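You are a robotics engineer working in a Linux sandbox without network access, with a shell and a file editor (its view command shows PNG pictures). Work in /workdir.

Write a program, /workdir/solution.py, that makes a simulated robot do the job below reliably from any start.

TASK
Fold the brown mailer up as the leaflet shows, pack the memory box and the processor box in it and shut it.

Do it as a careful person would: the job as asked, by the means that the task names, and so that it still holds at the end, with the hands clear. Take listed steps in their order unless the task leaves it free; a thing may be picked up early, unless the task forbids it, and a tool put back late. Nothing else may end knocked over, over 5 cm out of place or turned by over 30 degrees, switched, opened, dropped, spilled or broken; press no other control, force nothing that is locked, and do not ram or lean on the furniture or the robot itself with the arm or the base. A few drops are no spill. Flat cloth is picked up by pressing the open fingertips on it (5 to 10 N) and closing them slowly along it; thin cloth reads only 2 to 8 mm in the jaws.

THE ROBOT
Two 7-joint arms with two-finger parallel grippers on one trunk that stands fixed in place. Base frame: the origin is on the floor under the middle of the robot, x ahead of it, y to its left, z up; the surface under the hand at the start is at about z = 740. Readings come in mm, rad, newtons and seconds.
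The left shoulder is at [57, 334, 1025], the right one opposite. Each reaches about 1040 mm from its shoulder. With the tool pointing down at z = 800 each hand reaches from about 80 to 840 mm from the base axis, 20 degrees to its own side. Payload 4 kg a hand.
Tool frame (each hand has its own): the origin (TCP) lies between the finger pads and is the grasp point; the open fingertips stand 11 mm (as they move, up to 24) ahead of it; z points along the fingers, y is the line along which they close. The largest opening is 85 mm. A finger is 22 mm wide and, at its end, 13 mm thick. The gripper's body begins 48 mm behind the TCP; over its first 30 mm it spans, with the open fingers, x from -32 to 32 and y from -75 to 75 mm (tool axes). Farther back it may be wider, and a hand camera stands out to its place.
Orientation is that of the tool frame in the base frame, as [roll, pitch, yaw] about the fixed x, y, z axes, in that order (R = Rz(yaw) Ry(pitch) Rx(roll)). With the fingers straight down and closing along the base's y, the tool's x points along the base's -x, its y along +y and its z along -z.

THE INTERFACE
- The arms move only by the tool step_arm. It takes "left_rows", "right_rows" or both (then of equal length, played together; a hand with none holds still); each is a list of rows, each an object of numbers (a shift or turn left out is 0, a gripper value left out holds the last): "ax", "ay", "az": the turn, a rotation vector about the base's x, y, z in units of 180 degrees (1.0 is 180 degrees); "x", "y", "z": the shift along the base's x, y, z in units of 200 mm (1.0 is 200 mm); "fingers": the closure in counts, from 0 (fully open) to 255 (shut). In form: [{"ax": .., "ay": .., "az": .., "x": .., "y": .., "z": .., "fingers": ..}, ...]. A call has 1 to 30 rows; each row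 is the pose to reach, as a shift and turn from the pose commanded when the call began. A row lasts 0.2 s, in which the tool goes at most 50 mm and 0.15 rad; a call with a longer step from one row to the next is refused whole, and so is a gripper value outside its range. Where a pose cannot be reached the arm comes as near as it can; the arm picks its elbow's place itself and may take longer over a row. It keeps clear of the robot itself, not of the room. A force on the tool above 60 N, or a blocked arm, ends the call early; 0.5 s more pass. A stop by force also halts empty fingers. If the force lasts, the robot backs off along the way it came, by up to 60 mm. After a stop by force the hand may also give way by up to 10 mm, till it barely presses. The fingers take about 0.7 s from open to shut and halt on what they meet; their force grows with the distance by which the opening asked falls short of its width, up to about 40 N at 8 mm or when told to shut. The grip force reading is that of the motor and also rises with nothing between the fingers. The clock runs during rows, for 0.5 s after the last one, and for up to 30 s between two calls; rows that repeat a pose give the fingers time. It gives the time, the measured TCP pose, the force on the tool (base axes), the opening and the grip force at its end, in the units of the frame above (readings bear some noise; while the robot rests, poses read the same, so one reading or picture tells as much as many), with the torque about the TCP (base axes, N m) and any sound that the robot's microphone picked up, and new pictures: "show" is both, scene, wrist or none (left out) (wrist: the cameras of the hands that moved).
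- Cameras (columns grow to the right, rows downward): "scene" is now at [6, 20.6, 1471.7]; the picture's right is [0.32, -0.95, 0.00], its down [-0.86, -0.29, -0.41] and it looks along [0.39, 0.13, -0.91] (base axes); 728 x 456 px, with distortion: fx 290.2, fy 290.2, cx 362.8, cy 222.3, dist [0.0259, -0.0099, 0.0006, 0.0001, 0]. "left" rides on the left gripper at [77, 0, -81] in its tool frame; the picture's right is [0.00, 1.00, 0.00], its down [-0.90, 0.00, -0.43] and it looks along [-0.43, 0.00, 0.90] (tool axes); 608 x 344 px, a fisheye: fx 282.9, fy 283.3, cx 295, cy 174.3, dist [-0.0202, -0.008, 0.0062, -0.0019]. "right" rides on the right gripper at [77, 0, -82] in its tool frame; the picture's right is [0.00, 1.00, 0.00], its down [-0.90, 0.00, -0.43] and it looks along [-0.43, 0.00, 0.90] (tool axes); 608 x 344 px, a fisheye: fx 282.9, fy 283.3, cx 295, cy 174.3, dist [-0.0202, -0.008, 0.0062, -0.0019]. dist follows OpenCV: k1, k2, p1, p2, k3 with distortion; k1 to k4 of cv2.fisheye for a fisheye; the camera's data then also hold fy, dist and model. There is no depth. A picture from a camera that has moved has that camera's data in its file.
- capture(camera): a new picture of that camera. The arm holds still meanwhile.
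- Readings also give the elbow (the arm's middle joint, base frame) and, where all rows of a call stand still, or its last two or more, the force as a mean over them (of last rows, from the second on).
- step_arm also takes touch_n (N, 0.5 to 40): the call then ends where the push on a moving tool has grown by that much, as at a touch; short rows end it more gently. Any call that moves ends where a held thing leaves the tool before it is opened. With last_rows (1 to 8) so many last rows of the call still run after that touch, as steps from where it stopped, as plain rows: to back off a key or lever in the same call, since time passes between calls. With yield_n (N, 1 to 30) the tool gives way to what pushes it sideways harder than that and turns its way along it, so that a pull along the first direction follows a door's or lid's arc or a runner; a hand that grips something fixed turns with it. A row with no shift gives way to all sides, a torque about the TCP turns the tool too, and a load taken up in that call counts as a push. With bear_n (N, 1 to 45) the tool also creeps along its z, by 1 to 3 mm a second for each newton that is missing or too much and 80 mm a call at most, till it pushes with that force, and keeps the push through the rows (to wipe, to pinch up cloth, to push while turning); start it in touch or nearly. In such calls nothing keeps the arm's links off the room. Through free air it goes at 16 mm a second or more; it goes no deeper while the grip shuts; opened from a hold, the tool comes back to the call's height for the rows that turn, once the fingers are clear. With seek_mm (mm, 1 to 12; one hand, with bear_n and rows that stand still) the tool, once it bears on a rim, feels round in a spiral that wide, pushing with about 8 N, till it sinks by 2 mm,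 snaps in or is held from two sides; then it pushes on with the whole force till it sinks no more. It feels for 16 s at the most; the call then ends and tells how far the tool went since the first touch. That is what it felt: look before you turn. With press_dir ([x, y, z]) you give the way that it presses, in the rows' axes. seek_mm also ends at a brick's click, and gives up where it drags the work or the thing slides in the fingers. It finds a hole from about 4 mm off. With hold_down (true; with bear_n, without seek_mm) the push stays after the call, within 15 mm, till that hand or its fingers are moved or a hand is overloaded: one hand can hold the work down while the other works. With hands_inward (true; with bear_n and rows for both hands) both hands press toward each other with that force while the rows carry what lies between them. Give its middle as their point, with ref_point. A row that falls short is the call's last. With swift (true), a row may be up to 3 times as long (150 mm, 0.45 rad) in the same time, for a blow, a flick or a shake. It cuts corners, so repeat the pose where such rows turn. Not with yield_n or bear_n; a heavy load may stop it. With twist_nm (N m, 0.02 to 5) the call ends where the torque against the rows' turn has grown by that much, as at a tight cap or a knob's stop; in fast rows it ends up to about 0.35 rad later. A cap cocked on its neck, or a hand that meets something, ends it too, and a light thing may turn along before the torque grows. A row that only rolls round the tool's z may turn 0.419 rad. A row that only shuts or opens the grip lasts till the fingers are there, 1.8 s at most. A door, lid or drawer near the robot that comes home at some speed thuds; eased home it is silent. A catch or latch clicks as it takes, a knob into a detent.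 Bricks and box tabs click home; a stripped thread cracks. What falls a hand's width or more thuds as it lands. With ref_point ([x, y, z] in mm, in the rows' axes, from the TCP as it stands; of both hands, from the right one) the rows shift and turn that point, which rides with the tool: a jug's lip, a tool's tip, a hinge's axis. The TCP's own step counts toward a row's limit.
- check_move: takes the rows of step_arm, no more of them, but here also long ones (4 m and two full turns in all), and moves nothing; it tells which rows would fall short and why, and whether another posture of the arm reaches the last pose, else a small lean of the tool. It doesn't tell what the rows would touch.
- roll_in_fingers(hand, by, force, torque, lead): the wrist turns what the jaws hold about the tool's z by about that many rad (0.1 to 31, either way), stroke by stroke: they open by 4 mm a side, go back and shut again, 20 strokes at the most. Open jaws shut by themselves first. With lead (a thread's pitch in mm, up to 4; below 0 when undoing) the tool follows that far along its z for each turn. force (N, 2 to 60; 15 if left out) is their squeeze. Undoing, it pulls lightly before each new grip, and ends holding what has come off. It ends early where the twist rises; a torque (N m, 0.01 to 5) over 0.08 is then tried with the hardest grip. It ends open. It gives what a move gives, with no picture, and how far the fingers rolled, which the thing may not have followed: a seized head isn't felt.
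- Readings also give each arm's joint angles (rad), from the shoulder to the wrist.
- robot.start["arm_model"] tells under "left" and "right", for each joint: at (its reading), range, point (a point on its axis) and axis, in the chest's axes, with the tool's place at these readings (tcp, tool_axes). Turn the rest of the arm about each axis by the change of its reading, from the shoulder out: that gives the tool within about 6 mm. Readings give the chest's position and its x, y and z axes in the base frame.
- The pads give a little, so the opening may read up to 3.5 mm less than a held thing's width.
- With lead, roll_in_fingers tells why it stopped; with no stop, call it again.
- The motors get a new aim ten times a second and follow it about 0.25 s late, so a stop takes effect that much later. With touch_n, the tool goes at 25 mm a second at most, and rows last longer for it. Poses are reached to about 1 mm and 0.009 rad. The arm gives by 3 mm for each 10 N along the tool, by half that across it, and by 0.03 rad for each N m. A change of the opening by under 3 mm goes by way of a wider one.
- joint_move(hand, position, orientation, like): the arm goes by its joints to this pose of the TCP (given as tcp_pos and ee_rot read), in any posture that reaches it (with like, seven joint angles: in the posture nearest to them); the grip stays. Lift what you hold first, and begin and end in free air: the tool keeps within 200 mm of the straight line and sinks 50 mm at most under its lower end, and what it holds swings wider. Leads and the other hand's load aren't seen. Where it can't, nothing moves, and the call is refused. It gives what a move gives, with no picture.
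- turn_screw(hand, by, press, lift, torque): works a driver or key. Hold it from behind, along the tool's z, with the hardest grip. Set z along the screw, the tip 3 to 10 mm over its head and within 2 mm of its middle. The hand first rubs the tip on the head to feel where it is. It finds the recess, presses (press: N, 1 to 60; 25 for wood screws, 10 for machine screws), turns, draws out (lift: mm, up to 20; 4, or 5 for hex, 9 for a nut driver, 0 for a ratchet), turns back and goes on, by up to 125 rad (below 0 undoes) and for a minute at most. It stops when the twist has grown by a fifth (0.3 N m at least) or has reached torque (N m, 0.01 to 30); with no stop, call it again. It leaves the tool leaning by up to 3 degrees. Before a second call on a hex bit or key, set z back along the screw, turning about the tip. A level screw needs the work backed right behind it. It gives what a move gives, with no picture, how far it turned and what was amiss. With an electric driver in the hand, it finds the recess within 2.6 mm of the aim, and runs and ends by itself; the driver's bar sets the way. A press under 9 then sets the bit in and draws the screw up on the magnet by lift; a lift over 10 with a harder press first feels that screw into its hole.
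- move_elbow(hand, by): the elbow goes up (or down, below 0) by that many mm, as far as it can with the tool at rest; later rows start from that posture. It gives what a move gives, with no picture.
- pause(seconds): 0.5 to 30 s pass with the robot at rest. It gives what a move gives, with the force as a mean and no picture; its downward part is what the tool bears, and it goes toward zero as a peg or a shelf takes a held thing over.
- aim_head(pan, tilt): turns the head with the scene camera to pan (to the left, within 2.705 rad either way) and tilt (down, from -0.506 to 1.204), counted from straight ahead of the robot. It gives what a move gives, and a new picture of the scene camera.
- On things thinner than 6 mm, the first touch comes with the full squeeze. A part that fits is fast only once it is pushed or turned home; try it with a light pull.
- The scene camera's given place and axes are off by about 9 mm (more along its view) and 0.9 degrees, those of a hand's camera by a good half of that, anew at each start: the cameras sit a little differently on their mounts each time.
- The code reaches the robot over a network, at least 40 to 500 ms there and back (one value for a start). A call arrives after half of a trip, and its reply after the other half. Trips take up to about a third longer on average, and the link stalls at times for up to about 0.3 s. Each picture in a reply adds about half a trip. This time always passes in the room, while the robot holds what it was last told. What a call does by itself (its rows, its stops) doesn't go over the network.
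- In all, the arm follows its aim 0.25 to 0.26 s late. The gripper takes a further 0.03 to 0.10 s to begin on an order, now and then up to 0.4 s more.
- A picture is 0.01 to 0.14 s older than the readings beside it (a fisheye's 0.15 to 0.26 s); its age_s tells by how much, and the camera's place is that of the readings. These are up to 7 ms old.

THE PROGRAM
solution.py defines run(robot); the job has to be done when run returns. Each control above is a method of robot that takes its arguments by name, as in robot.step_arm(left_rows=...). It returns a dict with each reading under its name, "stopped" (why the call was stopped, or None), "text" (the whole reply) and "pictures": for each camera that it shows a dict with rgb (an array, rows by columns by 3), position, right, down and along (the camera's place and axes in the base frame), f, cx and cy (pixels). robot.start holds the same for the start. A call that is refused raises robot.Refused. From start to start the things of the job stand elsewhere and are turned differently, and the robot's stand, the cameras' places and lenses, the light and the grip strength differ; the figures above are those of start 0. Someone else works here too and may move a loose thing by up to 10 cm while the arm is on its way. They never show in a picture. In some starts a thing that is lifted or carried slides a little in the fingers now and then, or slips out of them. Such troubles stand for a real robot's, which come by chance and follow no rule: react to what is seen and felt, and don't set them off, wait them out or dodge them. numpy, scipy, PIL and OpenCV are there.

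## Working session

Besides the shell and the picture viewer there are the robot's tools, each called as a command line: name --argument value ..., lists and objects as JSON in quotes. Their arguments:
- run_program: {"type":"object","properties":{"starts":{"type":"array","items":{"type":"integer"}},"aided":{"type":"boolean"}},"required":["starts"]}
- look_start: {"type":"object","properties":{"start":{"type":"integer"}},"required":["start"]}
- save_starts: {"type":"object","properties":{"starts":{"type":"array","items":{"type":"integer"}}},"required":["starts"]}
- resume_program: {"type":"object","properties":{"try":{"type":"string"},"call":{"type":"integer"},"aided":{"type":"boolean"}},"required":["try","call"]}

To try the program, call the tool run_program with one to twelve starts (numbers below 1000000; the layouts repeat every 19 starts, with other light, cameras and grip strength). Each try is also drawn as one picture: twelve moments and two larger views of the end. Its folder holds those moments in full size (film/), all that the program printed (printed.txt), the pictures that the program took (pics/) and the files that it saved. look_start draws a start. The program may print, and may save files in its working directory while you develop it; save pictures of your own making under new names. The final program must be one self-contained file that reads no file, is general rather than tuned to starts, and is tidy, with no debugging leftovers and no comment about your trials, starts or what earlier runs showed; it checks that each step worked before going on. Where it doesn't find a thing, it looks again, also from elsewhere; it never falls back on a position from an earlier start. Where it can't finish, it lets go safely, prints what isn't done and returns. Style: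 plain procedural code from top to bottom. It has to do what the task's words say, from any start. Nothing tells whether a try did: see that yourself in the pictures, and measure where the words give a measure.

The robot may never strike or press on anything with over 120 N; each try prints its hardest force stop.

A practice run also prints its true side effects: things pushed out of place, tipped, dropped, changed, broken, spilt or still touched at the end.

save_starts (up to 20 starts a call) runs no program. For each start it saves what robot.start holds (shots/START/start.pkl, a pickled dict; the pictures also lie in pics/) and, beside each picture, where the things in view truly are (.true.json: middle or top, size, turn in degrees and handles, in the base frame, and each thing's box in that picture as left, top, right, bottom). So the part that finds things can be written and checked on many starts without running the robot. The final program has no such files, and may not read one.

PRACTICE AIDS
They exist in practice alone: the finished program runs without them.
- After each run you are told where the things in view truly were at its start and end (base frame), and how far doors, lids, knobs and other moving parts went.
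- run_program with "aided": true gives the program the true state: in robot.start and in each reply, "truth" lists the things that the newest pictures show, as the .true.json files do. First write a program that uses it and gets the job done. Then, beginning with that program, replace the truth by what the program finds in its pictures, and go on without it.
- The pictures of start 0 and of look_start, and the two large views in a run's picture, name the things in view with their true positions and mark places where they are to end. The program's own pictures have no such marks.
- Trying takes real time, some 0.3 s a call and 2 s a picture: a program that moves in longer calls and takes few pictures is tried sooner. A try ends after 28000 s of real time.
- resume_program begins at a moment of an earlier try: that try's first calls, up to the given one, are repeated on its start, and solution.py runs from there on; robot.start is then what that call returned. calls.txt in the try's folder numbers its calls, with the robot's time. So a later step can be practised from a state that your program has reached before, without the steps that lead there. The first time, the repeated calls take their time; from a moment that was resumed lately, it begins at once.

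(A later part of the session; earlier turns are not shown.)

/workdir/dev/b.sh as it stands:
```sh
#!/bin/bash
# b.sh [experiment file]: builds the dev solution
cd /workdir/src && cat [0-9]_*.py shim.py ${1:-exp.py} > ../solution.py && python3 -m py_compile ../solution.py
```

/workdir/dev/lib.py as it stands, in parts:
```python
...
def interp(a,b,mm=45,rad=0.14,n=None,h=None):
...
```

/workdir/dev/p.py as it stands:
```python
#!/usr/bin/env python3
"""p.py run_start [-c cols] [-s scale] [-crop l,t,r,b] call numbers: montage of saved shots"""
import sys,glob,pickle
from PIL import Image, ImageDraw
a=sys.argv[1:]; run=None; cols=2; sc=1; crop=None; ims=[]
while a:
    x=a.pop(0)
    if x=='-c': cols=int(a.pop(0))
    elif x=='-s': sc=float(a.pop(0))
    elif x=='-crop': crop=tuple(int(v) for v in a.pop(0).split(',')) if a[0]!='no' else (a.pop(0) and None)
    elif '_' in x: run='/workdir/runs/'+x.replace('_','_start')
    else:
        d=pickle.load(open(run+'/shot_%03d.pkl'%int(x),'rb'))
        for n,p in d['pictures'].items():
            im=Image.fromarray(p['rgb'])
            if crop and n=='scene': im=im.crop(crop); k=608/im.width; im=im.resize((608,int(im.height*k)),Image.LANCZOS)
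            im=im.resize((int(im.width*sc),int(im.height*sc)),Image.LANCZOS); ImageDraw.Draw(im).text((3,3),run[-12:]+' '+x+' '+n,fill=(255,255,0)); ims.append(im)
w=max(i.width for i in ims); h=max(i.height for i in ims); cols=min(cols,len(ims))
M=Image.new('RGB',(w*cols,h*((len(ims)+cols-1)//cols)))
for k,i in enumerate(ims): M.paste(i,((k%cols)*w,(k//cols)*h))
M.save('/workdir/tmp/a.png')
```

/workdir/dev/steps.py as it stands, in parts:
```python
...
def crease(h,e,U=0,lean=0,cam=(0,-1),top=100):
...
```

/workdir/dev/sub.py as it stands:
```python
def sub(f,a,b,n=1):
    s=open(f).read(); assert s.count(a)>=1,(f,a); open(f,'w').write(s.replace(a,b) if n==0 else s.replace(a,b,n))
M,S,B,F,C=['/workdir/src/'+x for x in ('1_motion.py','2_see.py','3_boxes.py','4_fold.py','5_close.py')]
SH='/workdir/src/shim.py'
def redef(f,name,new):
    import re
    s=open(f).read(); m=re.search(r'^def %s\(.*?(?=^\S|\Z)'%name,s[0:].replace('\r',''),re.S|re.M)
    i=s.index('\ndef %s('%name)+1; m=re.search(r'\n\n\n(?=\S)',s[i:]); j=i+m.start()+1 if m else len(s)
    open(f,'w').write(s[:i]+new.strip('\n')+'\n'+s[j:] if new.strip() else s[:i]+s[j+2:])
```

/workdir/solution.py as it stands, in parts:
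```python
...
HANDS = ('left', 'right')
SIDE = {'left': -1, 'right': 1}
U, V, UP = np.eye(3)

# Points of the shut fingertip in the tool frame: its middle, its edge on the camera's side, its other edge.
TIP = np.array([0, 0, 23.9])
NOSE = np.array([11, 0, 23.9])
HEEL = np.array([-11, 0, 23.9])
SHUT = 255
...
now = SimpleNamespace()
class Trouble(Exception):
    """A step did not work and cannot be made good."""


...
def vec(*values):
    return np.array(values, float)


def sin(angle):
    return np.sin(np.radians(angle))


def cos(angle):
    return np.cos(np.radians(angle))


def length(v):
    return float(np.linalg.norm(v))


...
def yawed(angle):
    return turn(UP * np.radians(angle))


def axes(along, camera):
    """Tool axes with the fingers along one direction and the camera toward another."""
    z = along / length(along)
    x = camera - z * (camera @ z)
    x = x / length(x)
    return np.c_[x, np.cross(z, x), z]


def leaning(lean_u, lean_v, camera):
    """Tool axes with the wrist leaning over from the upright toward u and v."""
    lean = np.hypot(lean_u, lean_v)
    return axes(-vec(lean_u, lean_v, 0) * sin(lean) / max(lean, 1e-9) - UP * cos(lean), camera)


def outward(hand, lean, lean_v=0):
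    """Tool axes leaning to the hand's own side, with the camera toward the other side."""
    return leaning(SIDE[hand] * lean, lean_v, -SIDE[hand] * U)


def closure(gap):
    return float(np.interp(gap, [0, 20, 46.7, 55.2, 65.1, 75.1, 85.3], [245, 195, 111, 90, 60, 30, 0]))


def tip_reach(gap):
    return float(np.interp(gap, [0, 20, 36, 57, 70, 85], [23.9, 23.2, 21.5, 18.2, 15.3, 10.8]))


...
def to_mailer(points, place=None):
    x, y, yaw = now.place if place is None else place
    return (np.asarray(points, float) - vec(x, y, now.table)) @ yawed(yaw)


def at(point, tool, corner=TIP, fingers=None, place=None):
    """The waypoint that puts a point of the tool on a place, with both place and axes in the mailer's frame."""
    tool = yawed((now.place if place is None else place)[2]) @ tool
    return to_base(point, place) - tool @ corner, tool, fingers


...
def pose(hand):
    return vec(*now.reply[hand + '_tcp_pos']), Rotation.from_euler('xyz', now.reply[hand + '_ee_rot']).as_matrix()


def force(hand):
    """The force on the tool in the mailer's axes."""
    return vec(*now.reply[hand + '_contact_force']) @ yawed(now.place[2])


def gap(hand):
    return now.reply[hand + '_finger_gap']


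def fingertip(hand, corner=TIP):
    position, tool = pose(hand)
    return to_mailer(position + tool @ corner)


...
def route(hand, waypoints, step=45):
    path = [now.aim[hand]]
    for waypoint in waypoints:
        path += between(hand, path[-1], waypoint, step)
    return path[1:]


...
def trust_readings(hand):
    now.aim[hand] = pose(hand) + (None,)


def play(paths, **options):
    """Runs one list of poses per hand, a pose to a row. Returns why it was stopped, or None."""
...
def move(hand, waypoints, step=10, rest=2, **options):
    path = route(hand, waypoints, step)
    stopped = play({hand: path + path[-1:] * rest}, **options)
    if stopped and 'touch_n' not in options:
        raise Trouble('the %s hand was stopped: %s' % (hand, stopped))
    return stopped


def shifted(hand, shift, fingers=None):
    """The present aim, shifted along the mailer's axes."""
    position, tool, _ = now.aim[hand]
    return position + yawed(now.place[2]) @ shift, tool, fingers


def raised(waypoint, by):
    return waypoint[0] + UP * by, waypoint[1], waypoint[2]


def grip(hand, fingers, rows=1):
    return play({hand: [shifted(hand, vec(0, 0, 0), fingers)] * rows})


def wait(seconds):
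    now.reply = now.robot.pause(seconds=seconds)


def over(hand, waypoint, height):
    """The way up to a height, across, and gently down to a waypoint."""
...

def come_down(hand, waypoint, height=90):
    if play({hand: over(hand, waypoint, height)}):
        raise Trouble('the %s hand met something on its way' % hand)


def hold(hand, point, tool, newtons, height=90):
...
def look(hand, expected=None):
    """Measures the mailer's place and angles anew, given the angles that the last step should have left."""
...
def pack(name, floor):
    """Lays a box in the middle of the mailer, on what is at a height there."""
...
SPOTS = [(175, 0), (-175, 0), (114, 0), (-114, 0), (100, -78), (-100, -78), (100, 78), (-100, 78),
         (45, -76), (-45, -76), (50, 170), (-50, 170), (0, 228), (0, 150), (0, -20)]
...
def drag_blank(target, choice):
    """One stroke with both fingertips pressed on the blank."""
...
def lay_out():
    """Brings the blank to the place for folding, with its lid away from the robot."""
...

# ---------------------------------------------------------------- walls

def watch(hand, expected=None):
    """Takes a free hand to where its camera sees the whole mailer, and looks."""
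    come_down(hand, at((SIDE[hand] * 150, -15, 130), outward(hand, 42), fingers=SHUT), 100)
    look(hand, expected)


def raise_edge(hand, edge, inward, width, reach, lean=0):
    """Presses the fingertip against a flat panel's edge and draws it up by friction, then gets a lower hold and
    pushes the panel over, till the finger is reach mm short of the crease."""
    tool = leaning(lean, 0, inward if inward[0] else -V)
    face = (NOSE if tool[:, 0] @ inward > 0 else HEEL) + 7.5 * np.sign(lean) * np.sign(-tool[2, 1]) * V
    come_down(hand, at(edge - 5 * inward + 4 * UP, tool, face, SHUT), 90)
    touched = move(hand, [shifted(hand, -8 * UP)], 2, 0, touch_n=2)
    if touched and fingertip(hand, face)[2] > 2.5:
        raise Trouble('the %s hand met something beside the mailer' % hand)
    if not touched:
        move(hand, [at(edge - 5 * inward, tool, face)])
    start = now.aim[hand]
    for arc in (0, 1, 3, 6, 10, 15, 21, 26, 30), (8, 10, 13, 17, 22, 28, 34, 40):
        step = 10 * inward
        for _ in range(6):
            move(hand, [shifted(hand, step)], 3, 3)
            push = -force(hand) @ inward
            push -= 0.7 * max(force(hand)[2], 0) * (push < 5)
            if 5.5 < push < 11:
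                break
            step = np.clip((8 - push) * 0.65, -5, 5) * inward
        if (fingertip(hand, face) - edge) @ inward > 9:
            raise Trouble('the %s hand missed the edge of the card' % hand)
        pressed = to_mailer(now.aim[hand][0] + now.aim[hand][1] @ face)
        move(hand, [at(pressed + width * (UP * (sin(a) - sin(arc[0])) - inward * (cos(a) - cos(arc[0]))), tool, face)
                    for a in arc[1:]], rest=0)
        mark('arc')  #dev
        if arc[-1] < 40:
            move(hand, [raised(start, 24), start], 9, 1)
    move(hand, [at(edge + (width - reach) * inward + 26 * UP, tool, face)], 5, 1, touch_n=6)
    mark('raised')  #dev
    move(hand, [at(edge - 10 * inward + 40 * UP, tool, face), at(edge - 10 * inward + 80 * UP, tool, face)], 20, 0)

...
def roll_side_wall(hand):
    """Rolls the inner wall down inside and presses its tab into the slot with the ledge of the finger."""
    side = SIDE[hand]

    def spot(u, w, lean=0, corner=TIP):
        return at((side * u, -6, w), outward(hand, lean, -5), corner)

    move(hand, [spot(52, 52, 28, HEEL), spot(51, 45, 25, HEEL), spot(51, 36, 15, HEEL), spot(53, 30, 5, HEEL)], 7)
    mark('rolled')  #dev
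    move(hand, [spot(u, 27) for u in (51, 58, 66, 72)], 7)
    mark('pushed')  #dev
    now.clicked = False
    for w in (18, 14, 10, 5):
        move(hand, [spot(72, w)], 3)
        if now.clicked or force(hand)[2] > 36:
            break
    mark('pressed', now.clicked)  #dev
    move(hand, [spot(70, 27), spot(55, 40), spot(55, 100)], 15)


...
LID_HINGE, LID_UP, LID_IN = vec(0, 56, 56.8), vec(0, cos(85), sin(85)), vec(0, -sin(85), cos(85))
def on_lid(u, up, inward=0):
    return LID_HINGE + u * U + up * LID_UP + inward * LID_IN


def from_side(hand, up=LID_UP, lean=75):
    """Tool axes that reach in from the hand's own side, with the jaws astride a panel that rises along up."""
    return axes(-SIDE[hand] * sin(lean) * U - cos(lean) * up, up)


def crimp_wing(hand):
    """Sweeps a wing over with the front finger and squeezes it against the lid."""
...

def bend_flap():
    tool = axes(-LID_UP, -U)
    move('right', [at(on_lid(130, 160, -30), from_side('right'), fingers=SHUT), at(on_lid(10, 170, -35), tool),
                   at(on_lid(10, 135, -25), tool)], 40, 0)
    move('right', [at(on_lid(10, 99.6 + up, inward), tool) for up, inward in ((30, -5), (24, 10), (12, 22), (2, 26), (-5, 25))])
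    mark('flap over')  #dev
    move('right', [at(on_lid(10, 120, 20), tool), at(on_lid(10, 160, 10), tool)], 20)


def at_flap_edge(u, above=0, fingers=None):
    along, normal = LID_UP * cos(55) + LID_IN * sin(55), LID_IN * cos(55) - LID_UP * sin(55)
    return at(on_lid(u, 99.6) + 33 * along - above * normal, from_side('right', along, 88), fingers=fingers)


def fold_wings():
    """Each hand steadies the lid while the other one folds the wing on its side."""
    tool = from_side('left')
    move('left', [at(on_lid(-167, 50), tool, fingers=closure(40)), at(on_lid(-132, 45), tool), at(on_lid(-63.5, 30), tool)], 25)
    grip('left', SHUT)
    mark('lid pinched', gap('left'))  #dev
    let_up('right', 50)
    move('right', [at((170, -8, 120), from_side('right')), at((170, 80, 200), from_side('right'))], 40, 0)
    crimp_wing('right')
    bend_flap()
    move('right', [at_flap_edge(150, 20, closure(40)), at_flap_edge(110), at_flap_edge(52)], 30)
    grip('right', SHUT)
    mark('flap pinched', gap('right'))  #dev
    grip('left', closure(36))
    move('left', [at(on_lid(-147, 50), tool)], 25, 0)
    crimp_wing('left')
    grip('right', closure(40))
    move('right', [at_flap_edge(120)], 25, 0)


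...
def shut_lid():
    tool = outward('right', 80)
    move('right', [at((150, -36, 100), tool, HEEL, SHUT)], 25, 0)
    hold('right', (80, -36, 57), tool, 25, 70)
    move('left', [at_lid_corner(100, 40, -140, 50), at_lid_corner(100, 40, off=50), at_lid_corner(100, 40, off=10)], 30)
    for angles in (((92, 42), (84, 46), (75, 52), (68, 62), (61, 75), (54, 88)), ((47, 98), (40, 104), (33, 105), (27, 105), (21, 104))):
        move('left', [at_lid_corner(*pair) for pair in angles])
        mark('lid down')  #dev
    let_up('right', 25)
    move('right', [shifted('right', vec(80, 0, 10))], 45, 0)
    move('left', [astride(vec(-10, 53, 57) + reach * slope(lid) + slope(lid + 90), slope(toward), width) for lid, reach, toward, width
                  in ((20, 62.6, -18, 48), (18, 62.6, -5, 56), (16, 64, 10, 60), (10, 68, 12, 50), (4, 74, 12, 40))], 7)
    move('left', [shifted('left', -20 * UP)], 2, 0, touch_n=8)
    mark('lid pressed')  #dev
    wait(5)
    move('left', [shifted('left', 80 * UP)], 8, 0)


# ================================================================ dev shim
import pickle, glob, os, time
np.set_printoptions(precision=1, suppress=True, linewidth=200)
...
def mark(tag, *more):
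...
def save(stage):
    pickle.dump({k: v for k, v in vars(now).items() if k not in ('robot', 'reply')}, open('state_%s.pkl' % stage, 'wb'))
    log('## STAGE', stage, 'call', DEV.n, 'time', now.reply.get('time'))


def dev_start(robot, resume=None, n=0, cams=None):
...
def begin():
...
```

View /workdir/tmp/a.png

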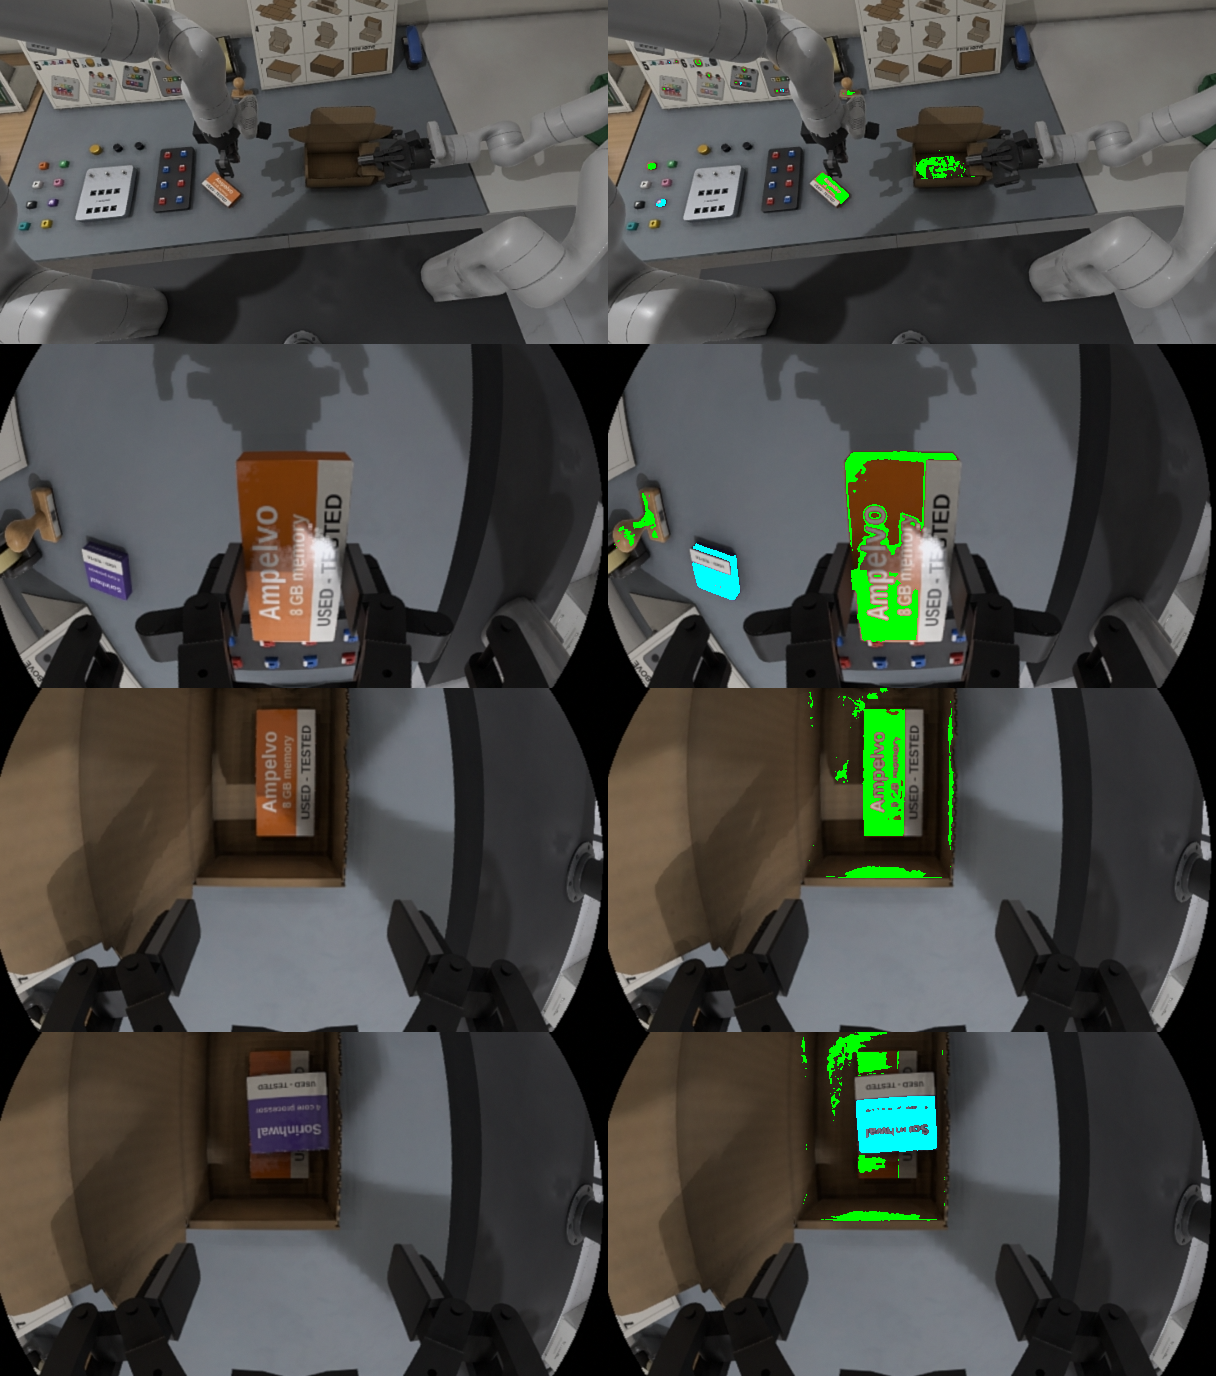

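```bash
cd /workdir; python3 dev/p.py 073_6 -crop 200,100,620,338 201 202 216 217 073_10 276 277
```

```text
(no output)
```

View /workdir/tmp/a.png

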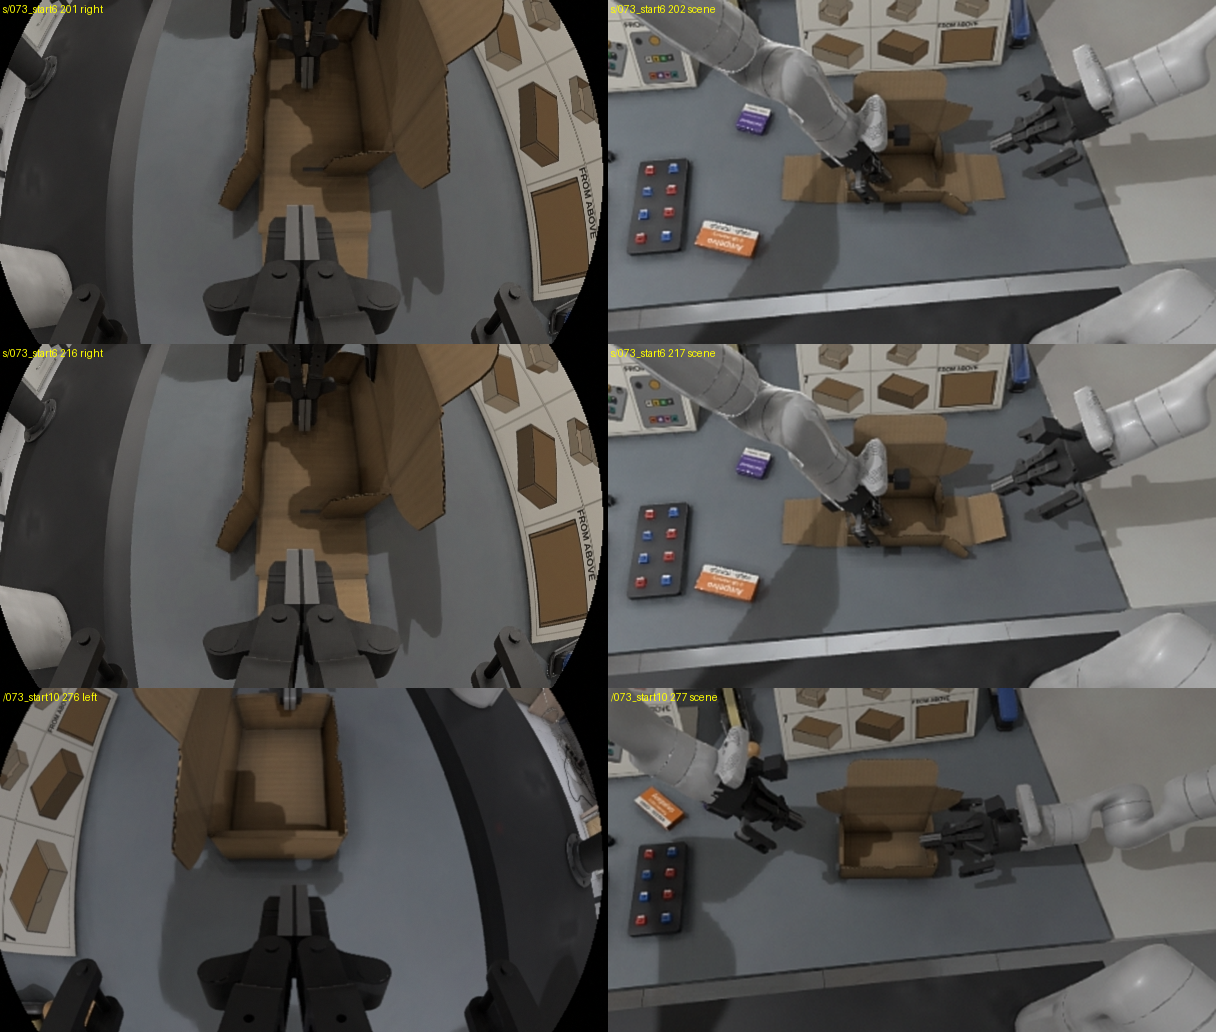

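```bash
cd /workdir; cp -r src src_073; python3 - <<'E'
import sys; sys.path.insert(0,'dev')
from sub import *
sub(M,"SIDE = {'left': -1, 'right': 1}\n","SIDE = {'left': -1, 'right': 1}\nOTHER = {'left': 'right', 'right': 'left'}\n")
sub(M,'''"""A step did not work and cannot be made good."""
''','''"""A step did not work."""


def expect(condition, otherwise):
    if not condition:
        raise Trouble(otherwise)
''')
redef(M,'come_down','''
def come_down(hand, waypoint, height=90):
    let_up(hand)
    expect(not play({hand: over(hand, waypoint, height)}), 'the %s hand met something on its way' % hand)
''')
redef(M,'hold','''
def hold(hand, point, lean, newtons, height=90):
    """Presses the fingertip's lower edge on a place and leaves it pressing."""
    come_down(hand, at(vec(*point) + 4 * UP, outward(hand, lean), HEEL, SHUT), height)
    now.holding.add(hand)
    play({hand: [now.aim[hand]] * 7}, bear_n=newtons, hold_down=True, press_dir=[0, 0, -1])
    expect(force(hand)[2] > 0.6 * newtons, 'the %s hand could not hold the mailer down' % hand)
''')
redef(M,'let_up','''
def let_up(hand, by=55):
    """Ends a hold, if the hand has one."""
    if hand in now.holding:
        now.holding.remove(hand)
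        play({hand: [raised(now.aim[hand], by * part) for part in (0.3, 0.6, 0.85, 0.96, 1, 1)]})
        trust_readings(hand)


def let_go():
    """Sets down or releases what the hands hold, and lifts them clear."""
    for hand in HANDS:
        let_up(hand)
        trust_readings(hand)
        if gap(hand) > 1 and now.reply[hand + '_grip_force'] > 8:
            if gap(hand) > 35 and pose(hand)[1][2, 2] < -0.95:
                move(hand, [shifted(hand, -UP * (fingertip(hand)[2] - 2))], 5, 0, touch_n=4)
            grip(hand, closure(max(gap(hand) + 14, 36)))
        back = -40 * pose(hand)[1][:, 2] @ yawed(now.place[2])
        play({hand: route(hand, [shifted(hand, back), shifted(hand, back + UP * max(150 - fingertip(hand)[2] - back[2], 0))], 20)})
''')
s=open(F).read()
s=s[:s.index('# ---------------------------------------------------------------- walls')]
s+='''# ---------------------------------------------------------------- walls

SET_TIME = 9           # seconds for which a crease is held over, so that it springs back less


def watch(hand, expected=None, out=150):
    """Takes a hand to where its camera sees the whole mailer, and looks."""
    come_down(hand, at((SIDE[hand] * out, -15, 130), outward(hand, 42), fingers=SHUT), 100)
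    look(hand, expected)


def steady(hand, point, lean, newtons):
    """Holds the mailer down with one hand, and makes sure with the other that it lies where it did."""
    for _ in range(3):
        before = now.place
        hold(hand, point, lean, newtons, 100)
        watch(OTHER[hand])
        if length(now.place[:2] - before[:2]) < 8:
            return
    raise Trouble('the mailer does not stay in its place')


def raise_edge(hand, edge, inward, width, reach, lean=0):
    """Presses the fingertip against a flat panel's edge and draws it up by friction, then gets a lower hold and
    pushes the panel over, till the finger is reach mm short of the crease."""
    tool = leaning(lean, 0, inward if inward[0] else -V)
    face = (NOSE if tool[:, 0] @ inward > 0 else HEEL) + 7.5 * np.sign(lean) * np.sign(-tool[2, 1]) * V
    come_down(hand, at(edge - 5 * inward + 4 * UP, tool, face, SHUT), 90)
    if move(hand, [shifted(hand, -8 * UP)], 2, 0, touch_n=2):
        expect(fingertip(hand, face)[2] < 2.5, 'the %s hand met something beside the mailer' % hand)
    else:
        move(hand, [at(edge - 5 * inward, tool, face)])
    start = now.aim[hand]
    for arc in (0, 1, 3, 6, 10, 15, 21, 26, 30), (8, 10, 13, 17, 22, 28, 34, 40):
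        step = 10 * inward
        for _ in range(6):
            move(hand, [shifted(hand, step)], 3, 3)
            push = -force(hand) @ inward
            push -= 0.7 * max(force(hand)[2], 0) * (push < 5)
            if 5.5 < push < 11:
                break
            step = np.clip((8 - push) * 0.65, -5, 5) * inward
        expect((fingertip(hand, face) - edge) @ inward < 16, 'the %s hand missed the edge of the card' % hand)
        pressed = to_mailer(now.aim[hand][0] + now.aim[hand][1] @ face)
        move(hand, [at(pressed + width * (UP * (sin(a) - sin(arc[0])) - inward * (cos(a) - cos(arc[0]))), tool, face)
                    for a in arc[1:]], rest=0)
        mark('arc')  #dev
        if arc[0] == 0:
            move(hand, [raised(start, 24), start], 9, 1)
    move(hand, [at(edge + (width - reach) * inward + 27 * UP, tool, face)], 5, 1, touch_n=11)
    mark('raised')  #dev
    move(hand, [at(edge - 10 * inward + 40 * UP, tool, face), at(edge - 10 * inward + 80 * UP, tool, face)], 20, 0)


def raise_front_wall():
    steady('right', (25, 20, 2), 40, 37)
    raise_edge('left', vec(-30, -106.7, 0), V, 55.6, -5)
    watch('left', {'front': 48})
    expect(now.angles['front'] > 35, 'the front wall could not be raised')


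def raise_flap():
    let_up('right', 70)
    watch('right')
    steady('left', (-25, 20, 2), 40, 37)
    raise_edge('right', vec(10, 258, 0), -V, 51.3, -8, 10)
    watch('right', {'flap': 50})
    expect(now.angles['flap'] > 35, 'the flap could not be raised')


def flap_pinched(wall, fingers=None):
    """Where the fingers hold the upright flap when the lid and the back wall stand at an angle."""
    reach = 155.6 + min(1.5, wall / 40)
    return at((10, 51.1 + reach * cos(wall), 9 + reach * sin(wall)), leaning(0, 0, -U), fingers=fingers)


def fold_back_wall():
    """Carries the flap over the mailer, which takes the lid and the back wall along."""
    steady('left', (-134, -2, 2), 38, 39)
    come_down('right', flap_pinched(0, closure(80)), 90)
    grip('right', SHUT)
    expect(gap('right') > 1, 'the flap could not be gripped')
    move('right', [flap_pinched(wall) for wall in list(range(10, 151, 10)) + [156, 161]], 20)
    mark('back over')  #dev
    wait(SET_TIME)
    move('right', [flap_pinched(wall) for wall in (150, 135, 120, 105, 94, 88)], 20)
    grip('right', closure(34))
    move('right', [shifted('right', 10 * UP), shifted('right', 75 * UP)], 30, 0)
    move('right', [at((150, 20, 220), outward('right', 30), fingers=SHUT)], 45, 0)
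    watch('right', {'back': 83, 'lid': 6, 'flap': -17, 'left back ear': -6, 'right back ear': -6})
    expect(now.angles['back'] > 70, 'the back wall did not stay up')


def make_room():
    """Slides the mailer away from the robot, into the room that the lid has left."""
    if now.place[0] < 390:
        let_up('left')
        drag_blank(vec(435, *now.place[1:]), SPOTS[:2])
        watch('right')


def fold_front_wall():
    steady('right', (132, 0, 2), 38, 39)
    tool = leaning(0, 0, -V)
    come_down('left', at((-30, -115, 28), tool, fingers=SHUT), 100)
    move('left', [at((-30, v, w), tool) for v, w in ((-80, 34), (-62, 40), (-42, 41), (-28, 32), (-24, 24), (-23, 21))])
    mark('front over')  #dev
    wait(SET_TIME)
    move('left', [at((-30, v, w), tool) for v, w in ((-24, 24), (-28, 32), (-42, 41), (-70, 42), (-85, 90))], 15, 0)
    watch('left', {'front': 89, 'left front ear': -11, 'right front ear': -11})
    expect(now.angles['front'] > 70, 'the front wall did not stay up')


def fold_ears(hand):
    side = SIDE[hand]
    if hand == 'right':
        steady('left', (-24, -8, 2), 28, 30)
    elif 'right' not in now.holding:
        steady('right', (132, 0, 2), 38, 39)
    for end in (-1, 1):
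        def spot(u, inside):
            swing = 20 * np.clip((20 - inside) / 45, 0, 1) * (end < 0)
            return at((side * u, end * (52 - inside), 15),
                      leaning(side * 62 * cos(swing), 62 * sin(swing), -vec(side * cos(swing), sin(swing), 0)), fingers=SHUT)

        if end < 0:
            come_down(hand, spot(122, -42), 75)
        else:
            move(hand, [spot(145, 28), spot(145, -32), spot(122, -34)], 30, 0)
        move(hand, [spot(*p) for p in ((122, -15), (118, 5), (106, 21), (90, 29), (76, 30), (62, 26))])
        mark('ear over')  #dev
        wait(SET_TIME)
        move(hand, [spot(90, 29), spot(130, 29)], 20, 0)
    move(hand, [at((side * 175, 0, 70), outward(hand, 50))], 30, 0)
    ears = hand + ' front ear', hand + ' back ear'
    watch(hand, {'front': 83, 'back': 81, **dict.fromkeys(ears, 87)})
    expect(min(now.angles[ear] for ear in ears) > 55, 'the %s ears did not stay in' % hand)


def raise_inner_wall(hand):
    side = SIDE[hand]
    if OTHER[hand] not in now.holding:
        hold_for_side(hand)
    raise_edge(hand, vec(side * 203.3, 0, 0), -side * U, 57, 15)
    now.angles[hand + ' top'] = 5
    watch(hand, {hand + ' inner': 27}, 235)
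    expect(now.angles[hand + ' inner'] + now.angles[hand + ' top'] > 22, 'the %s side could not be raised' % hand)


def hold_for_side(hand):
    if hand == 'right':
        steady('left', (-24, -8, 2), 28, 30)
    else:
        steady('right', (64, -8, 55), 76, 35)


def lay_side_wall(hand):
    """Gets under the raised inner wall, stands the side wall up and lays the inner wall over the box."""
    side = SIDE[hand]
    move(hand, [at((side * 216, 0, 30), outward(hand, 40), NOSE), at((side * 212, 0, 18.5), outward(hand, 40), NOSE)], 20, 1)
    arc = [at((side * (85.7 + 78 * cos(a)), -0.06 * a, 1 + 78 * sin(a)),
              outward(hand, np.interp(a, [35, 85], [40, 20]), -a / 20), NOSE) for a in (13, 20, 30, 40, 50, 60, 70, 80, 90, 100)]
    move(hand, arc + [in_box(hand, *spot, HEEL) for spot in ((63, 71, 20), (57, 63, 28), (56, 59, 30))], rest=1)
    mark('laid')  #dev


def in_box(hand, out, w, lean=0, corner=TIP):
    return at((SIDE[hand] * out, -6, w), outward(hand, lean, -5), corner)


def roll_side_wall(hand):
    """Rolls the inner wall down inside and pushes it against the ears."""
    move(hand, [in_box(hand, *spot, HEEL) for spot in ((52, 52, 28), (51, 45, 25), (51, 36, 15), (53, 30, 5))], 7)
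    move(hand, [in_box(hand, out, 27) for out in (51, 58, 66, 72)], 7)
    mark('pushed')  #dev


def press_side_wall(hand, newtons):
    """Presses on the wall's top with the ledge of the finger, till its tab clicks into the slot."""
    for w in (21, 18, 15, 11, 7, 3):
        if now.clicked:
            return
        move(hand, [in_box(hand, 72, w)], 3)
        if force(hand)[2] > newtons:
            return


def on_ears(w, width):
    return at((-78, 1, w), outward('left', 80), vec(-11, 0, tip_reach(width)), closure(width))


def square_walls():
    """Draws the front and back walls upright by their left ears, with jaws that close as they press on them."""
    come_down('left', on_ears(62, 46), 90)
    play({'left': [on_ears(57, 46), on_ears(54, 46)] + [on_ears(53 - 0.7 * k - 0.02 * k * k, 46 - 3.1 * k)
                                                        for k in (*range(15), 14, 14)]})
    mark('squared')  #dev


def fold_side_wall(hand):
    now.clicked = False
    lay_side_wall(hand)
    if hand == 'right':
        let_up('left', 90)
        hold('left', (-130, -12, 2), 35, 35)
    roll_side_wall(hand)
    for _ in range(3):
        if hand == 'right' and not now.clicked:
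            press_side_wall(hand, 10)
            mark('ledge')  #dev
            square_walls()
        press_side_wall(hand, 34)
        mark('pressed', now.clicked)  #dev
        if now.clicked:
            break
    move(hand, [in_box(hand, 70, 27), in_box(hand, 55, 40), in_box(hand, 55, 100)], 15)
    hold(hand, (SIDE[hand] * 64, -8, 55), 76, 35, 100)
    mark('top held', now.clicked)  #dev
    looker = 'left'
    watch(looker, {hand + ' outer': 90, hand + ' top': 95, hand + ' inner': 85})
    expect(now.clicked and now.angles[hand + ' outer'] > 80, 'the %s side wall did not lock' % hand)
'''
open(F,'w').write(s)
redef(C,'bend_flap','''
def bend_flap():
    tool = axes(-LID_UP, -U)
    move('right', [at(on_lid(130, 165, -30), from_side('right'), fingers=SHUT), at(on_lid(10, 172, -52), tool),
                   at(on_lid(10, 130, -46), tool)], 40, 0)
    move('right', [at(on_lid(10, 99.6 + up, inward), tool) for up, inward in ((30, -5), (24, 10), (12, 22), (2, 26), (-5, 25))])
    mark('flap over')  #dev
    move('right', [at(on_lid(10, 120, 20), tool), at(on_lid(10, 160, 10), tool), at(on_lid(150, 160, 30), outward('right', 42))], 25, 0)
''')
redef(C,'fold_wings','''
def fold_right_wing_and_flap():
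    """The left hand steadies the lid meanwhile."""
    watch('left')
    tool = from_side('left')
    move('left', [at(on_lid(-167, 50), tool, fingers=closure(40)), at(on_lid(-132, 45), tool), at(on_lid(-63.5, 30), tool)], 25)
    grip('left', SHUT)
    expect(gap('left') > 1, 'the lid could not be gripped')
    now.angles.update(back=86, lid=-1)
    watch('right')
    if now.angles['right wing'] < 75:
        move('right', [at((170, 80, 200), from_side('right'))], 40, 0)
        crimp_wing('right')
    if now.angles['flap'] < 35:
        bend_flap()
    watch('right', {'right wing': 90, 'flap': 50})
    expect(now.angles['right wing'] > 70 and now.angles['flap'] > 30, 'the right wing and the flap did not stay folded')


def fold_left_wing():
    """The right hand steadies the flap meanwhile."""
    move('right', [at_flap_edge(150, 0, closure(40)), at_flap_edge(110), at_flap_edge(52)], 30)
    grip('right', SHUT)
    mark('flap pinched', gap('right'))  #dev
    expect(gap('right') > 1, 'the flap could not be gripped')
    if gap('left') > 1 and gap('left') < 10:
        grip('left', closure(36))
        move('left', [at(on_lid(-147, 50), from_side('left'))], 25, 0)
    watch('left')
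    move('left', [at(on_lid(-160, 60, -20), from_side('left'))], 40, 0)
    crimp_wing('left')
    grip('right', closure(40))
    move('right', [at_flap_edge(120)], 25, 0)
    watch('left', {'left wing': 90, 'flap': 50, 'lid': 3})
    expect(now.angles['left wing'] > 70, 'the left wing did not stay folded')
''')
sub(C,"""    tool = outward('right', 80)
    move('right', [at((150, -36, 100), tool, HEEL, SHUT)], 25, 0)
    hold('right', (80, -36, 57), tool, 25, 70)
""","""    move('right', [at((150, -36, 100), outward('right', 80), HEEL, SHUT)], 25, 0)
    hold('right', (80, -36, 57), 80, 25, 70)
    look('left')
""")
sub(SH,"now.clicked = False\n","now.clicked = False; now.holding = set()\n")
open('src/6_run.py','w').write('''

# ---------------------------------------------------------------- the job

def persist(step, *arguments):
    """Runs a step. When it does not work, frees both hands, looks again and starts it anew."""
    for _ in range(2):
        try:
            return step(*arguments)
        except Trouble:
            mark('TROUBLE', sys.exc_info()[1])  #dev
            let_go()
            watch('left')
    return step(*arguments)
''')
sub(SH,"import pickle, glob, os, time","import pickle, glob, os, time, sys")
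E
cat > src/exp.py <<'E'

def run(robot):
    dev_start(robot)
    try:
        begin(); save('begun')
        lay_out(); save('laid_out')
        for step in raise_front_wall, raise_flap, fold_back_wall, make_room, fold_front_wall:
            persist(step)
        save('ends')
        persist(fold_ears, 'left'); persist(fold_ears, 'right'); save('ears')
        for hand in 'right', 'left':
            persist(raise_inner_wall, hand); fold_side_wall(hand); save(hand)
        pack('memory box', 2); pack('processor box', 19); save('packed')
        fold_right_wing_and_flap(); fold_left_wing(); save('wings')
        shut_lid()
        watch('left', {'lid': 90, 'flap': 90, 'left wing': 90, 'right wing': 90})
    except Exception as e:
        import traceback
        print(repr(e), [f.name + str(f.lineno) for f in traceback.extract_tb(e.__traceback__)][1:4])
E
bash dev/b.sh; python3 -m pyflakes solution.py 2>/dev/null | head
```

```text
(no output)
```

run_program --starts '[10,6,12]' --aided true

```text
start 10: the program ran to its end; ended at 693 s after 367 calls; force stops 0; side effects: mailer right roll is still touched; keypad leaflet is still touched; picture: runs/074_start10/film.png
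truly, at the start (base frame, mm): brown mailer middle [455.0, -89.0, 741.0], turned 176.0 degrees; memory box middle [321.0, 141.0, 748.0], turned -135.0 degrees; brown mailer inside top [454.0, -93.0, 742.0], turned 176.0 degrees; processor box middle [457.0, 129.0, 748.0], turned -18.0 degrees; key switch middle [439.0, 274.0, 756.0], turned -90.0 degrees; key switch middle [439.0, 316.0, 756.0], turned -90.0 degrees; small knob middle [483.0, 402.0, 748.0], turned -90.0 degrees; key switch middle [395.0, 274.0, 756.0], turned -90.0 degrees; key switch middle [395.0, 316.0, 756.0], turned -90.0 degrees; rubber stamp middle [635.0, 115.0, 779.0], turned -100.0 degrees; leaflet middle [737.0, 460.0, 873.0], turned -90.0 degrees; switch holder middle [373.0, 295.0, 747.0], turned -90.0 degrees; small knob middle [483.0, 460.0, 748.0], turned -90.0 degrees; brown mailer lid middle [444.0, -245.0, 741.0], turned to -0.0 degrees (shut 90.0, open 0.0); key switch middle [351.0, 274.0, 756.0], turned -90.0 degrees; key switch middle [351.0, 316.0, 756.0], turned -90.0 degrees
truly, at the end (base frame, mm): brown mailer middle [420.0, -126.0, 741.0], turned -96.0 degrees; memory box middle [415.0, -116.0, 750.0], turned -96.0 degrees; brown mailer inside top [424.0, -127.0, 742.0], turned -96.0 degrees; processor box middle [416.0, -116.0, 767.0], turned -5.0 degrees; brown mailer right wall top middle [411.0, -209.0, 797.0], turned to 95.9 degrees (shut 90.0, open 0.0); brown mailer right front ear middle [380.0, -206.0, 769.0], turned to 89.4 degrees (shut 90.0, open 0.0); brown mailer right outer wall middle [411.0, -212.0, 769.0], turned to 89.5 degrees (shut 90.0, open 0.0); brown mailer right inner wall middle [411.0, -207.0, 769.0], turned to 83.3 degrees (shut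 90.0, open 0.0); brown mailer right back ear middle [442.0, -213.0, 769.0], turned to 89.4 degrees (shut 90.0, open 0.0); brown mailer right lid wing middle [449.0, -207.0, 849.0], turned to 91.9 degrees (shut 90.0, open 0.0); brown mailer front wall middle [367.0, -120.0, 769.0], turned to 85.6 degrees (shut 90.0, open 0.0); brown mailer left lid wing middle [466.0, -54.0, 849.0], turned to 91.0 degrees (shut 90.0, open 0.0); brown mailer back wall middle [473.0, -132.0, 769.0], turned to 85.7 degrees (shut 90.0, open 0.0); brown mailer lid middle [478.0, -132.0, 847.0], turned to 1.1 degrees (shut 90.0, open 0.0); brown mailer tuck flap middle [462.0, -131.0, 913.0], turned to 50.4 degrees (shut 90.0, open 0.0); brown mailer left back ear middle [460.0, -46.0, 769.0], turned to 89.4 degrees (shut 90.0, open 0.0)
truly, parts that move: brown mailer lid turns from 90 (shut) to 0 (open) degrees: -0 at the start, -12.9 to 21 on the way, 1.1 at the end; brown mailer tuck flap turns from 90 (shut) to 0 (open) degrees: -0 at the start, -76.5 to 102.6 on the way, 50.4 at the end; brown mailer front wall turns from 90 (shut) to 0 (open) degrees: 0 at the start, 0 to 152.6 on the way, 85.6 at the end; brown mailer back wall turns from 90 (shut) to 0 (open) degrees: -0 at the start, -0.1 to 147.6 on the way, 85.7 at the end; brown mailer left outer wall turns from 90 (shut) to 0 (open) degrees: -0 at the start, -0.6 to 90.6 on the way, 89.5 at the end; brown mailer left front ear turns from 90 (shut) to 0 (open) degrees: -0 at the start, -27.5 to 145.8 on the way, 89.4 at the end; brown mailer left back ear turns from 90 (shut) to 0 (open) degrees: 0 at the start, -14.5 to 148.6 on the way, 89.4 at the end; brown mailer left wall top turns from 90 (shut) to 0 (open) degrees: -0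 at the start, -0.2 to 97 on the way, 95.1 at the end
Trouble('the left hand was stopped: stopped in row 12 (left hand): the arm was blocked (forearm on something outside); the commanded pose is now the measured one') ['shut_lid1177', 'move226']

start 6: the program ran to its end; ended at 906 s after 417 calls; force stops 0; side effects: none; picture: runs/074_start6/film.png
truly, at the start (base frame, mm): brown mailer middle [384.0, -249.0, 741.0], turned -125.0 degrees; memory box middle [255.0, 42.0, 748.0], turned 73.0 degrees; brown mailer inside top [387.0, -252.0, 742.0], turned -125.0 degrees; processor box middle [402.0, 45.0, 748.0], turned 69.0 degrees; brown mailer right lid wing middle [458.0, -420.0, 741.0], turned to 0.0 degrees (shut 90.0, open 0.0); brown mailer tuck flap middle [574.0, -381.0, 741.0], turned to -0.0 degrees (shut 90.0, open 0.0); brown mailer left front ear middle [380.0, -119.0, 741.0], turned to -0.0 degrees (shut 90.0, open 0.0); stapler arm middle [759.0, -445.0, 781.0], turned to -0.0 degrees (shut 0.0, open 9.0); brown mailer lid middle [513.0, -339.0, 741.0], turned to -0.0 degrees (shut 90.0, open 0.0); brown mailer left inner wall middle [483.0, -106.0, 741.0], turned to -0.0 degrees (shut 90.0, open 0.0); brown mailer left wall top middle [466.0, -131.0, 741.0], turned to -0.0 degrees (shut 90.0, open 0.0); stapler middle [760.0, -445.0, 756.0], turned 175.0 degrees; brown mailer left outer wall middle [449.0, -156.0, 741.0], turned to 0.0 degrees (shut 90.0, open 0.0); brown mailer right back ear middle [387.0, -380.0, 741.0], turned to 0.0 degrees (shut 90.0, open 0.0); brown mailer front wall middle [319.0, -205.0, 741.0], turned to 0.0 degrees (shut 90.0, open 0.0); brown mailer back wall middle [449.0, -294.0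, 741.0], turned to 0.0 degrees (shut 90.0, open 0.0)
truly, at the end (base frame, mm): brown mailer middle [396.0, -132.0, 741.0], turned -96.0 degrees; brown mailer right wall top middle [388.0, -215.0, 797.0], turned to 95.9 degrees (shut 90.0, open 0.0); brown mailer right outer wall middle [387.0, -217.0, 769.0], turned to 89.6 degrees (shut 90.0, open 0.0); brown mailer right inner wall middle [388.0, -212.0, 769.0], turned to 83.3 degrees (shut 90.0, open 0.0); brown mailer right lid wing middle [388.0, -207.0, 774.0], turned to 94.0 degrees (shut 90.0, open 0.0); brown mailer left wall top middle [404.0, -48.0, 797.0], turned to 95.0 degrees (shut 90.0, open 0.0); brown mailer left outer wall middle [404.0, -46.0, 769.0], turned to 89.5 degrees (shut 90.0, open 0.0); brown mailer left lid wing middle [402.0, -56.0, 774.0], turned to 94.6 degrees (shut 90.0, open 0.0); brown mailer left inner wall middle [403.0, -51.0, 769.0], turned to 84.3 degrees (shut 90.0, open 0.0); brown mailer lid middle [395.0, -132.0, 795.0], turned to 91.0 degrees (shut 90.0, open 0.0); brown mailer front wall middle [344.0, -127.0, 769.0], turned to 88.5 degrees (shut 90.0, open 0.0); brown mailer back wall middle [446.0, -136.0, 769.0], turned to 91.4 degrees (shut 90.0, open 0.0); rubber stamp middle [635.0, 115.0, 779.0], turned -100.0 degrees; key switch middle [395.0, 274.0, 756.0], turned -90.0 degrees; key switch middle [439.0, 274.0, 756.0], turned -90.0 degrees; key switch middle [351.0, 274.0, 756.0], turned -90.0 degrees
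truly, parts that move: brown mailer right lid wing turns from 90 (shut) to 0 (open) degrees: 0 at the start, 0 to 167.5 on the way, 94 at the end; brown mailer tuck flap turns from 90 (shut) to 0 (open) degrees: -0 at the start, -79.3 to 112.8 on the way, 88.6 at the end; brown mailer left front ear turns from 90 (shut) to 0 (open) degrees: -0 at the start, -25.7 to 147.6 on the way, 89.4 at the end; stapler arm turns from 0 (shut) to 9 (open) degrees: -0 at the start, -0 to -0 on the way, -0 at the end; brown mailer lid turns from 90 (shut) to 0 (open) degrees: -0 at the start, -15.2 to 91 on the way, 91 at the end; brown mailer left inner wall turns from 90 (shut) to 0 (open) degrees: -0 at the start, -0 to 131.1 on the way, 84.3 at the end; brown mailer left wall top turns from 90 (shut) to 0 (open) degrees: -0 at the start, -0.2 to 97 on the way, 95 at the end; brown mailer left outer wall turns from 90 (shut) to 0 (open) degrees: 0 at the start, -0.9 to 90.6 on the way, 89.5 at the end

start 12: the program ran to its end; ended at 335 s after 156 calls; force stops 0; side effects: mailer is still touched; mailer flap is still touched; picture: runs/074_start12/film.png
truly, at the start (base frame, mm): brown mailer middle [556.0, 42.0, 741.0], turned 146.0 degrees; memory box middle [464.0, 270.0, 748.0], turned -144.0 degrees; brown mailer inside top [554.0, 39.0, 742.0], turned 146.0 degrees; processor box middle [616.0, 245.0, 748.0], turned 124.0 degrees; brown mailer right lid wing middle [386.0, -35.0, 741.0], turned to 0.0 degrees (shut 90.0, open 0.0); key switch middle [495.0, 424.0, 756.0], turned -90.0 degrees; brown mailer right back ear middle [425.0, 37.0, 741.0], turned to 0.0 degrees (shut 90.0, open 0.0); key switch middle [451.0, 424.0, 756.0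], turned -90.0 degrees; key switch middle [539.0, 424.0, 756.0], turned -90.0 degrees; brown mailer lid middle [469.0, -88.0, 741.0], turned to -0.0 degrees (shut 90.0, open 0.0); key switch middle [495.0, 466.0, 756.0], turned -90.0 degrees; key switch middle [451.0, 466.0, 756.0], turned -90.0 degrees; key switch middle [407.0, 424.0, 756.0], turned -90.0 degrees; key switch middle [539.0, 466.0, 756.0], turned -90.0 degrees; switch holder middle [473.0, 445.0, 747.0], turned -90.0 degrees; brown mailer tuck flap middle [427.0, -150.0, 741.0], turned to -0.0 degrees (shut 90.0, open 0.0)
truly, at the end (base frame, mm): brown mailer middle [454.0, -127.0, 741.0], turned -93.0 degrees; memory box middle [464.0, 270.0, 748.0], turned -144.0 degrees; brown mailer inside top [458.0, -127.0, 742.0], turned -93.0 degrees; processor box middle [616.0, 245.0, 748.0], turned 124.0 degrees; brown mailer tuck flap middle [675.0, -138.0, 761.0], turned to 54.8 degrees (shut 90.0, open 0.0); brown mailer back wall middle [533.0, -131.0, 741.0], turned to 0.0 degrees (shut 90.0, open 0.0); brown mailer left outer wall middle [460.0, -13.0, 741.0], turned to 0.1 degrees (shut 90.0, open 0.0); brown mailer lid middle [611.0, -135.0, 741.0], turned to -0.1 degrees (shut 90.0, open 0.0); brown mailer left back ear middle [536.0, -26.0, 741.0], turned to 0.4 degrees (shut 90.0, open 0.0); brown mailer front wall middle [385.0, -124.0, 762.0], turned to 50.0 degrees (shut 90.0, open 0.0); brown mailer left front ear middle [391.0, -18.0, 761.0], turned to 0.1 degrees (shut 90.0, open 0.0); brown mailer left wall top middle [461.0, 17.0, 741.0], turned to -0.1 degrees (shut 90.0, open 0.0); brown mailer right lid wing middle [607.0, -233.0, 741.0], turned to 0.3 degrees (shut 90.0, open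 0.0); brown mailer left lid wing middle [617.0, -37.0, 741.0], turned to 0.4 degrees (shut 90.0, open 0.0); brown mailer left inner wall middle [463.0, 47.0, 741.0], turned to 0.1 degrees (shut 90.0, open 0.0); brown mailer right outer wall middle [448.0, -241.0, 741.0], turned to 0.0 degrees (shut 90.0, open 0.0)
truly, parts that move: brown mailer right lid wing turns from 90 (shut) to 0 (open) degrees: 0 at the start, 0 to 0.3 on the way, 0.3 at the end; brown mailer right back ear turns from 90 (shut) to 0 (open) degrees: 0 at the start, 0 to 0.4 on the way, 0.1 at the end; brown mailer lid turns from 90 (shut) to 0 (open) degrees: -0 at the start, -0.1 to 7 on the way, -0.1 at the end; brown mailer tuck flap turns from 90 (shut) to 0 (open) degrees: -0 at the start, -0 to 58.4 on the way, 54.8 at the end; brown mailer back wall turns from 90 (shut) to 0 (open) degrees: -0 at the start, -0.1 to 0.8 on the way, 0 at the end; brown mailer front wall turns from 90 (shut) to 0 (open) degrees: 0 at the start, -0.3 to 97.5 on the way, 50 at the end; brown mailer right outer wall turns from 90 (shut) to 0 (open) degrees: -0 at the start, -0.1 to -0 on the way, 0 at the end; brown mailer right front ear turns from 90 (shut) to 0 (open) degrees: -0 at the start, -0 to 0.5 on the way, 0.4 at the end
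Trouble('the right hand missed the edge of the card') ['persist1202', 'raise_flap917', 'raise_edge894']
```

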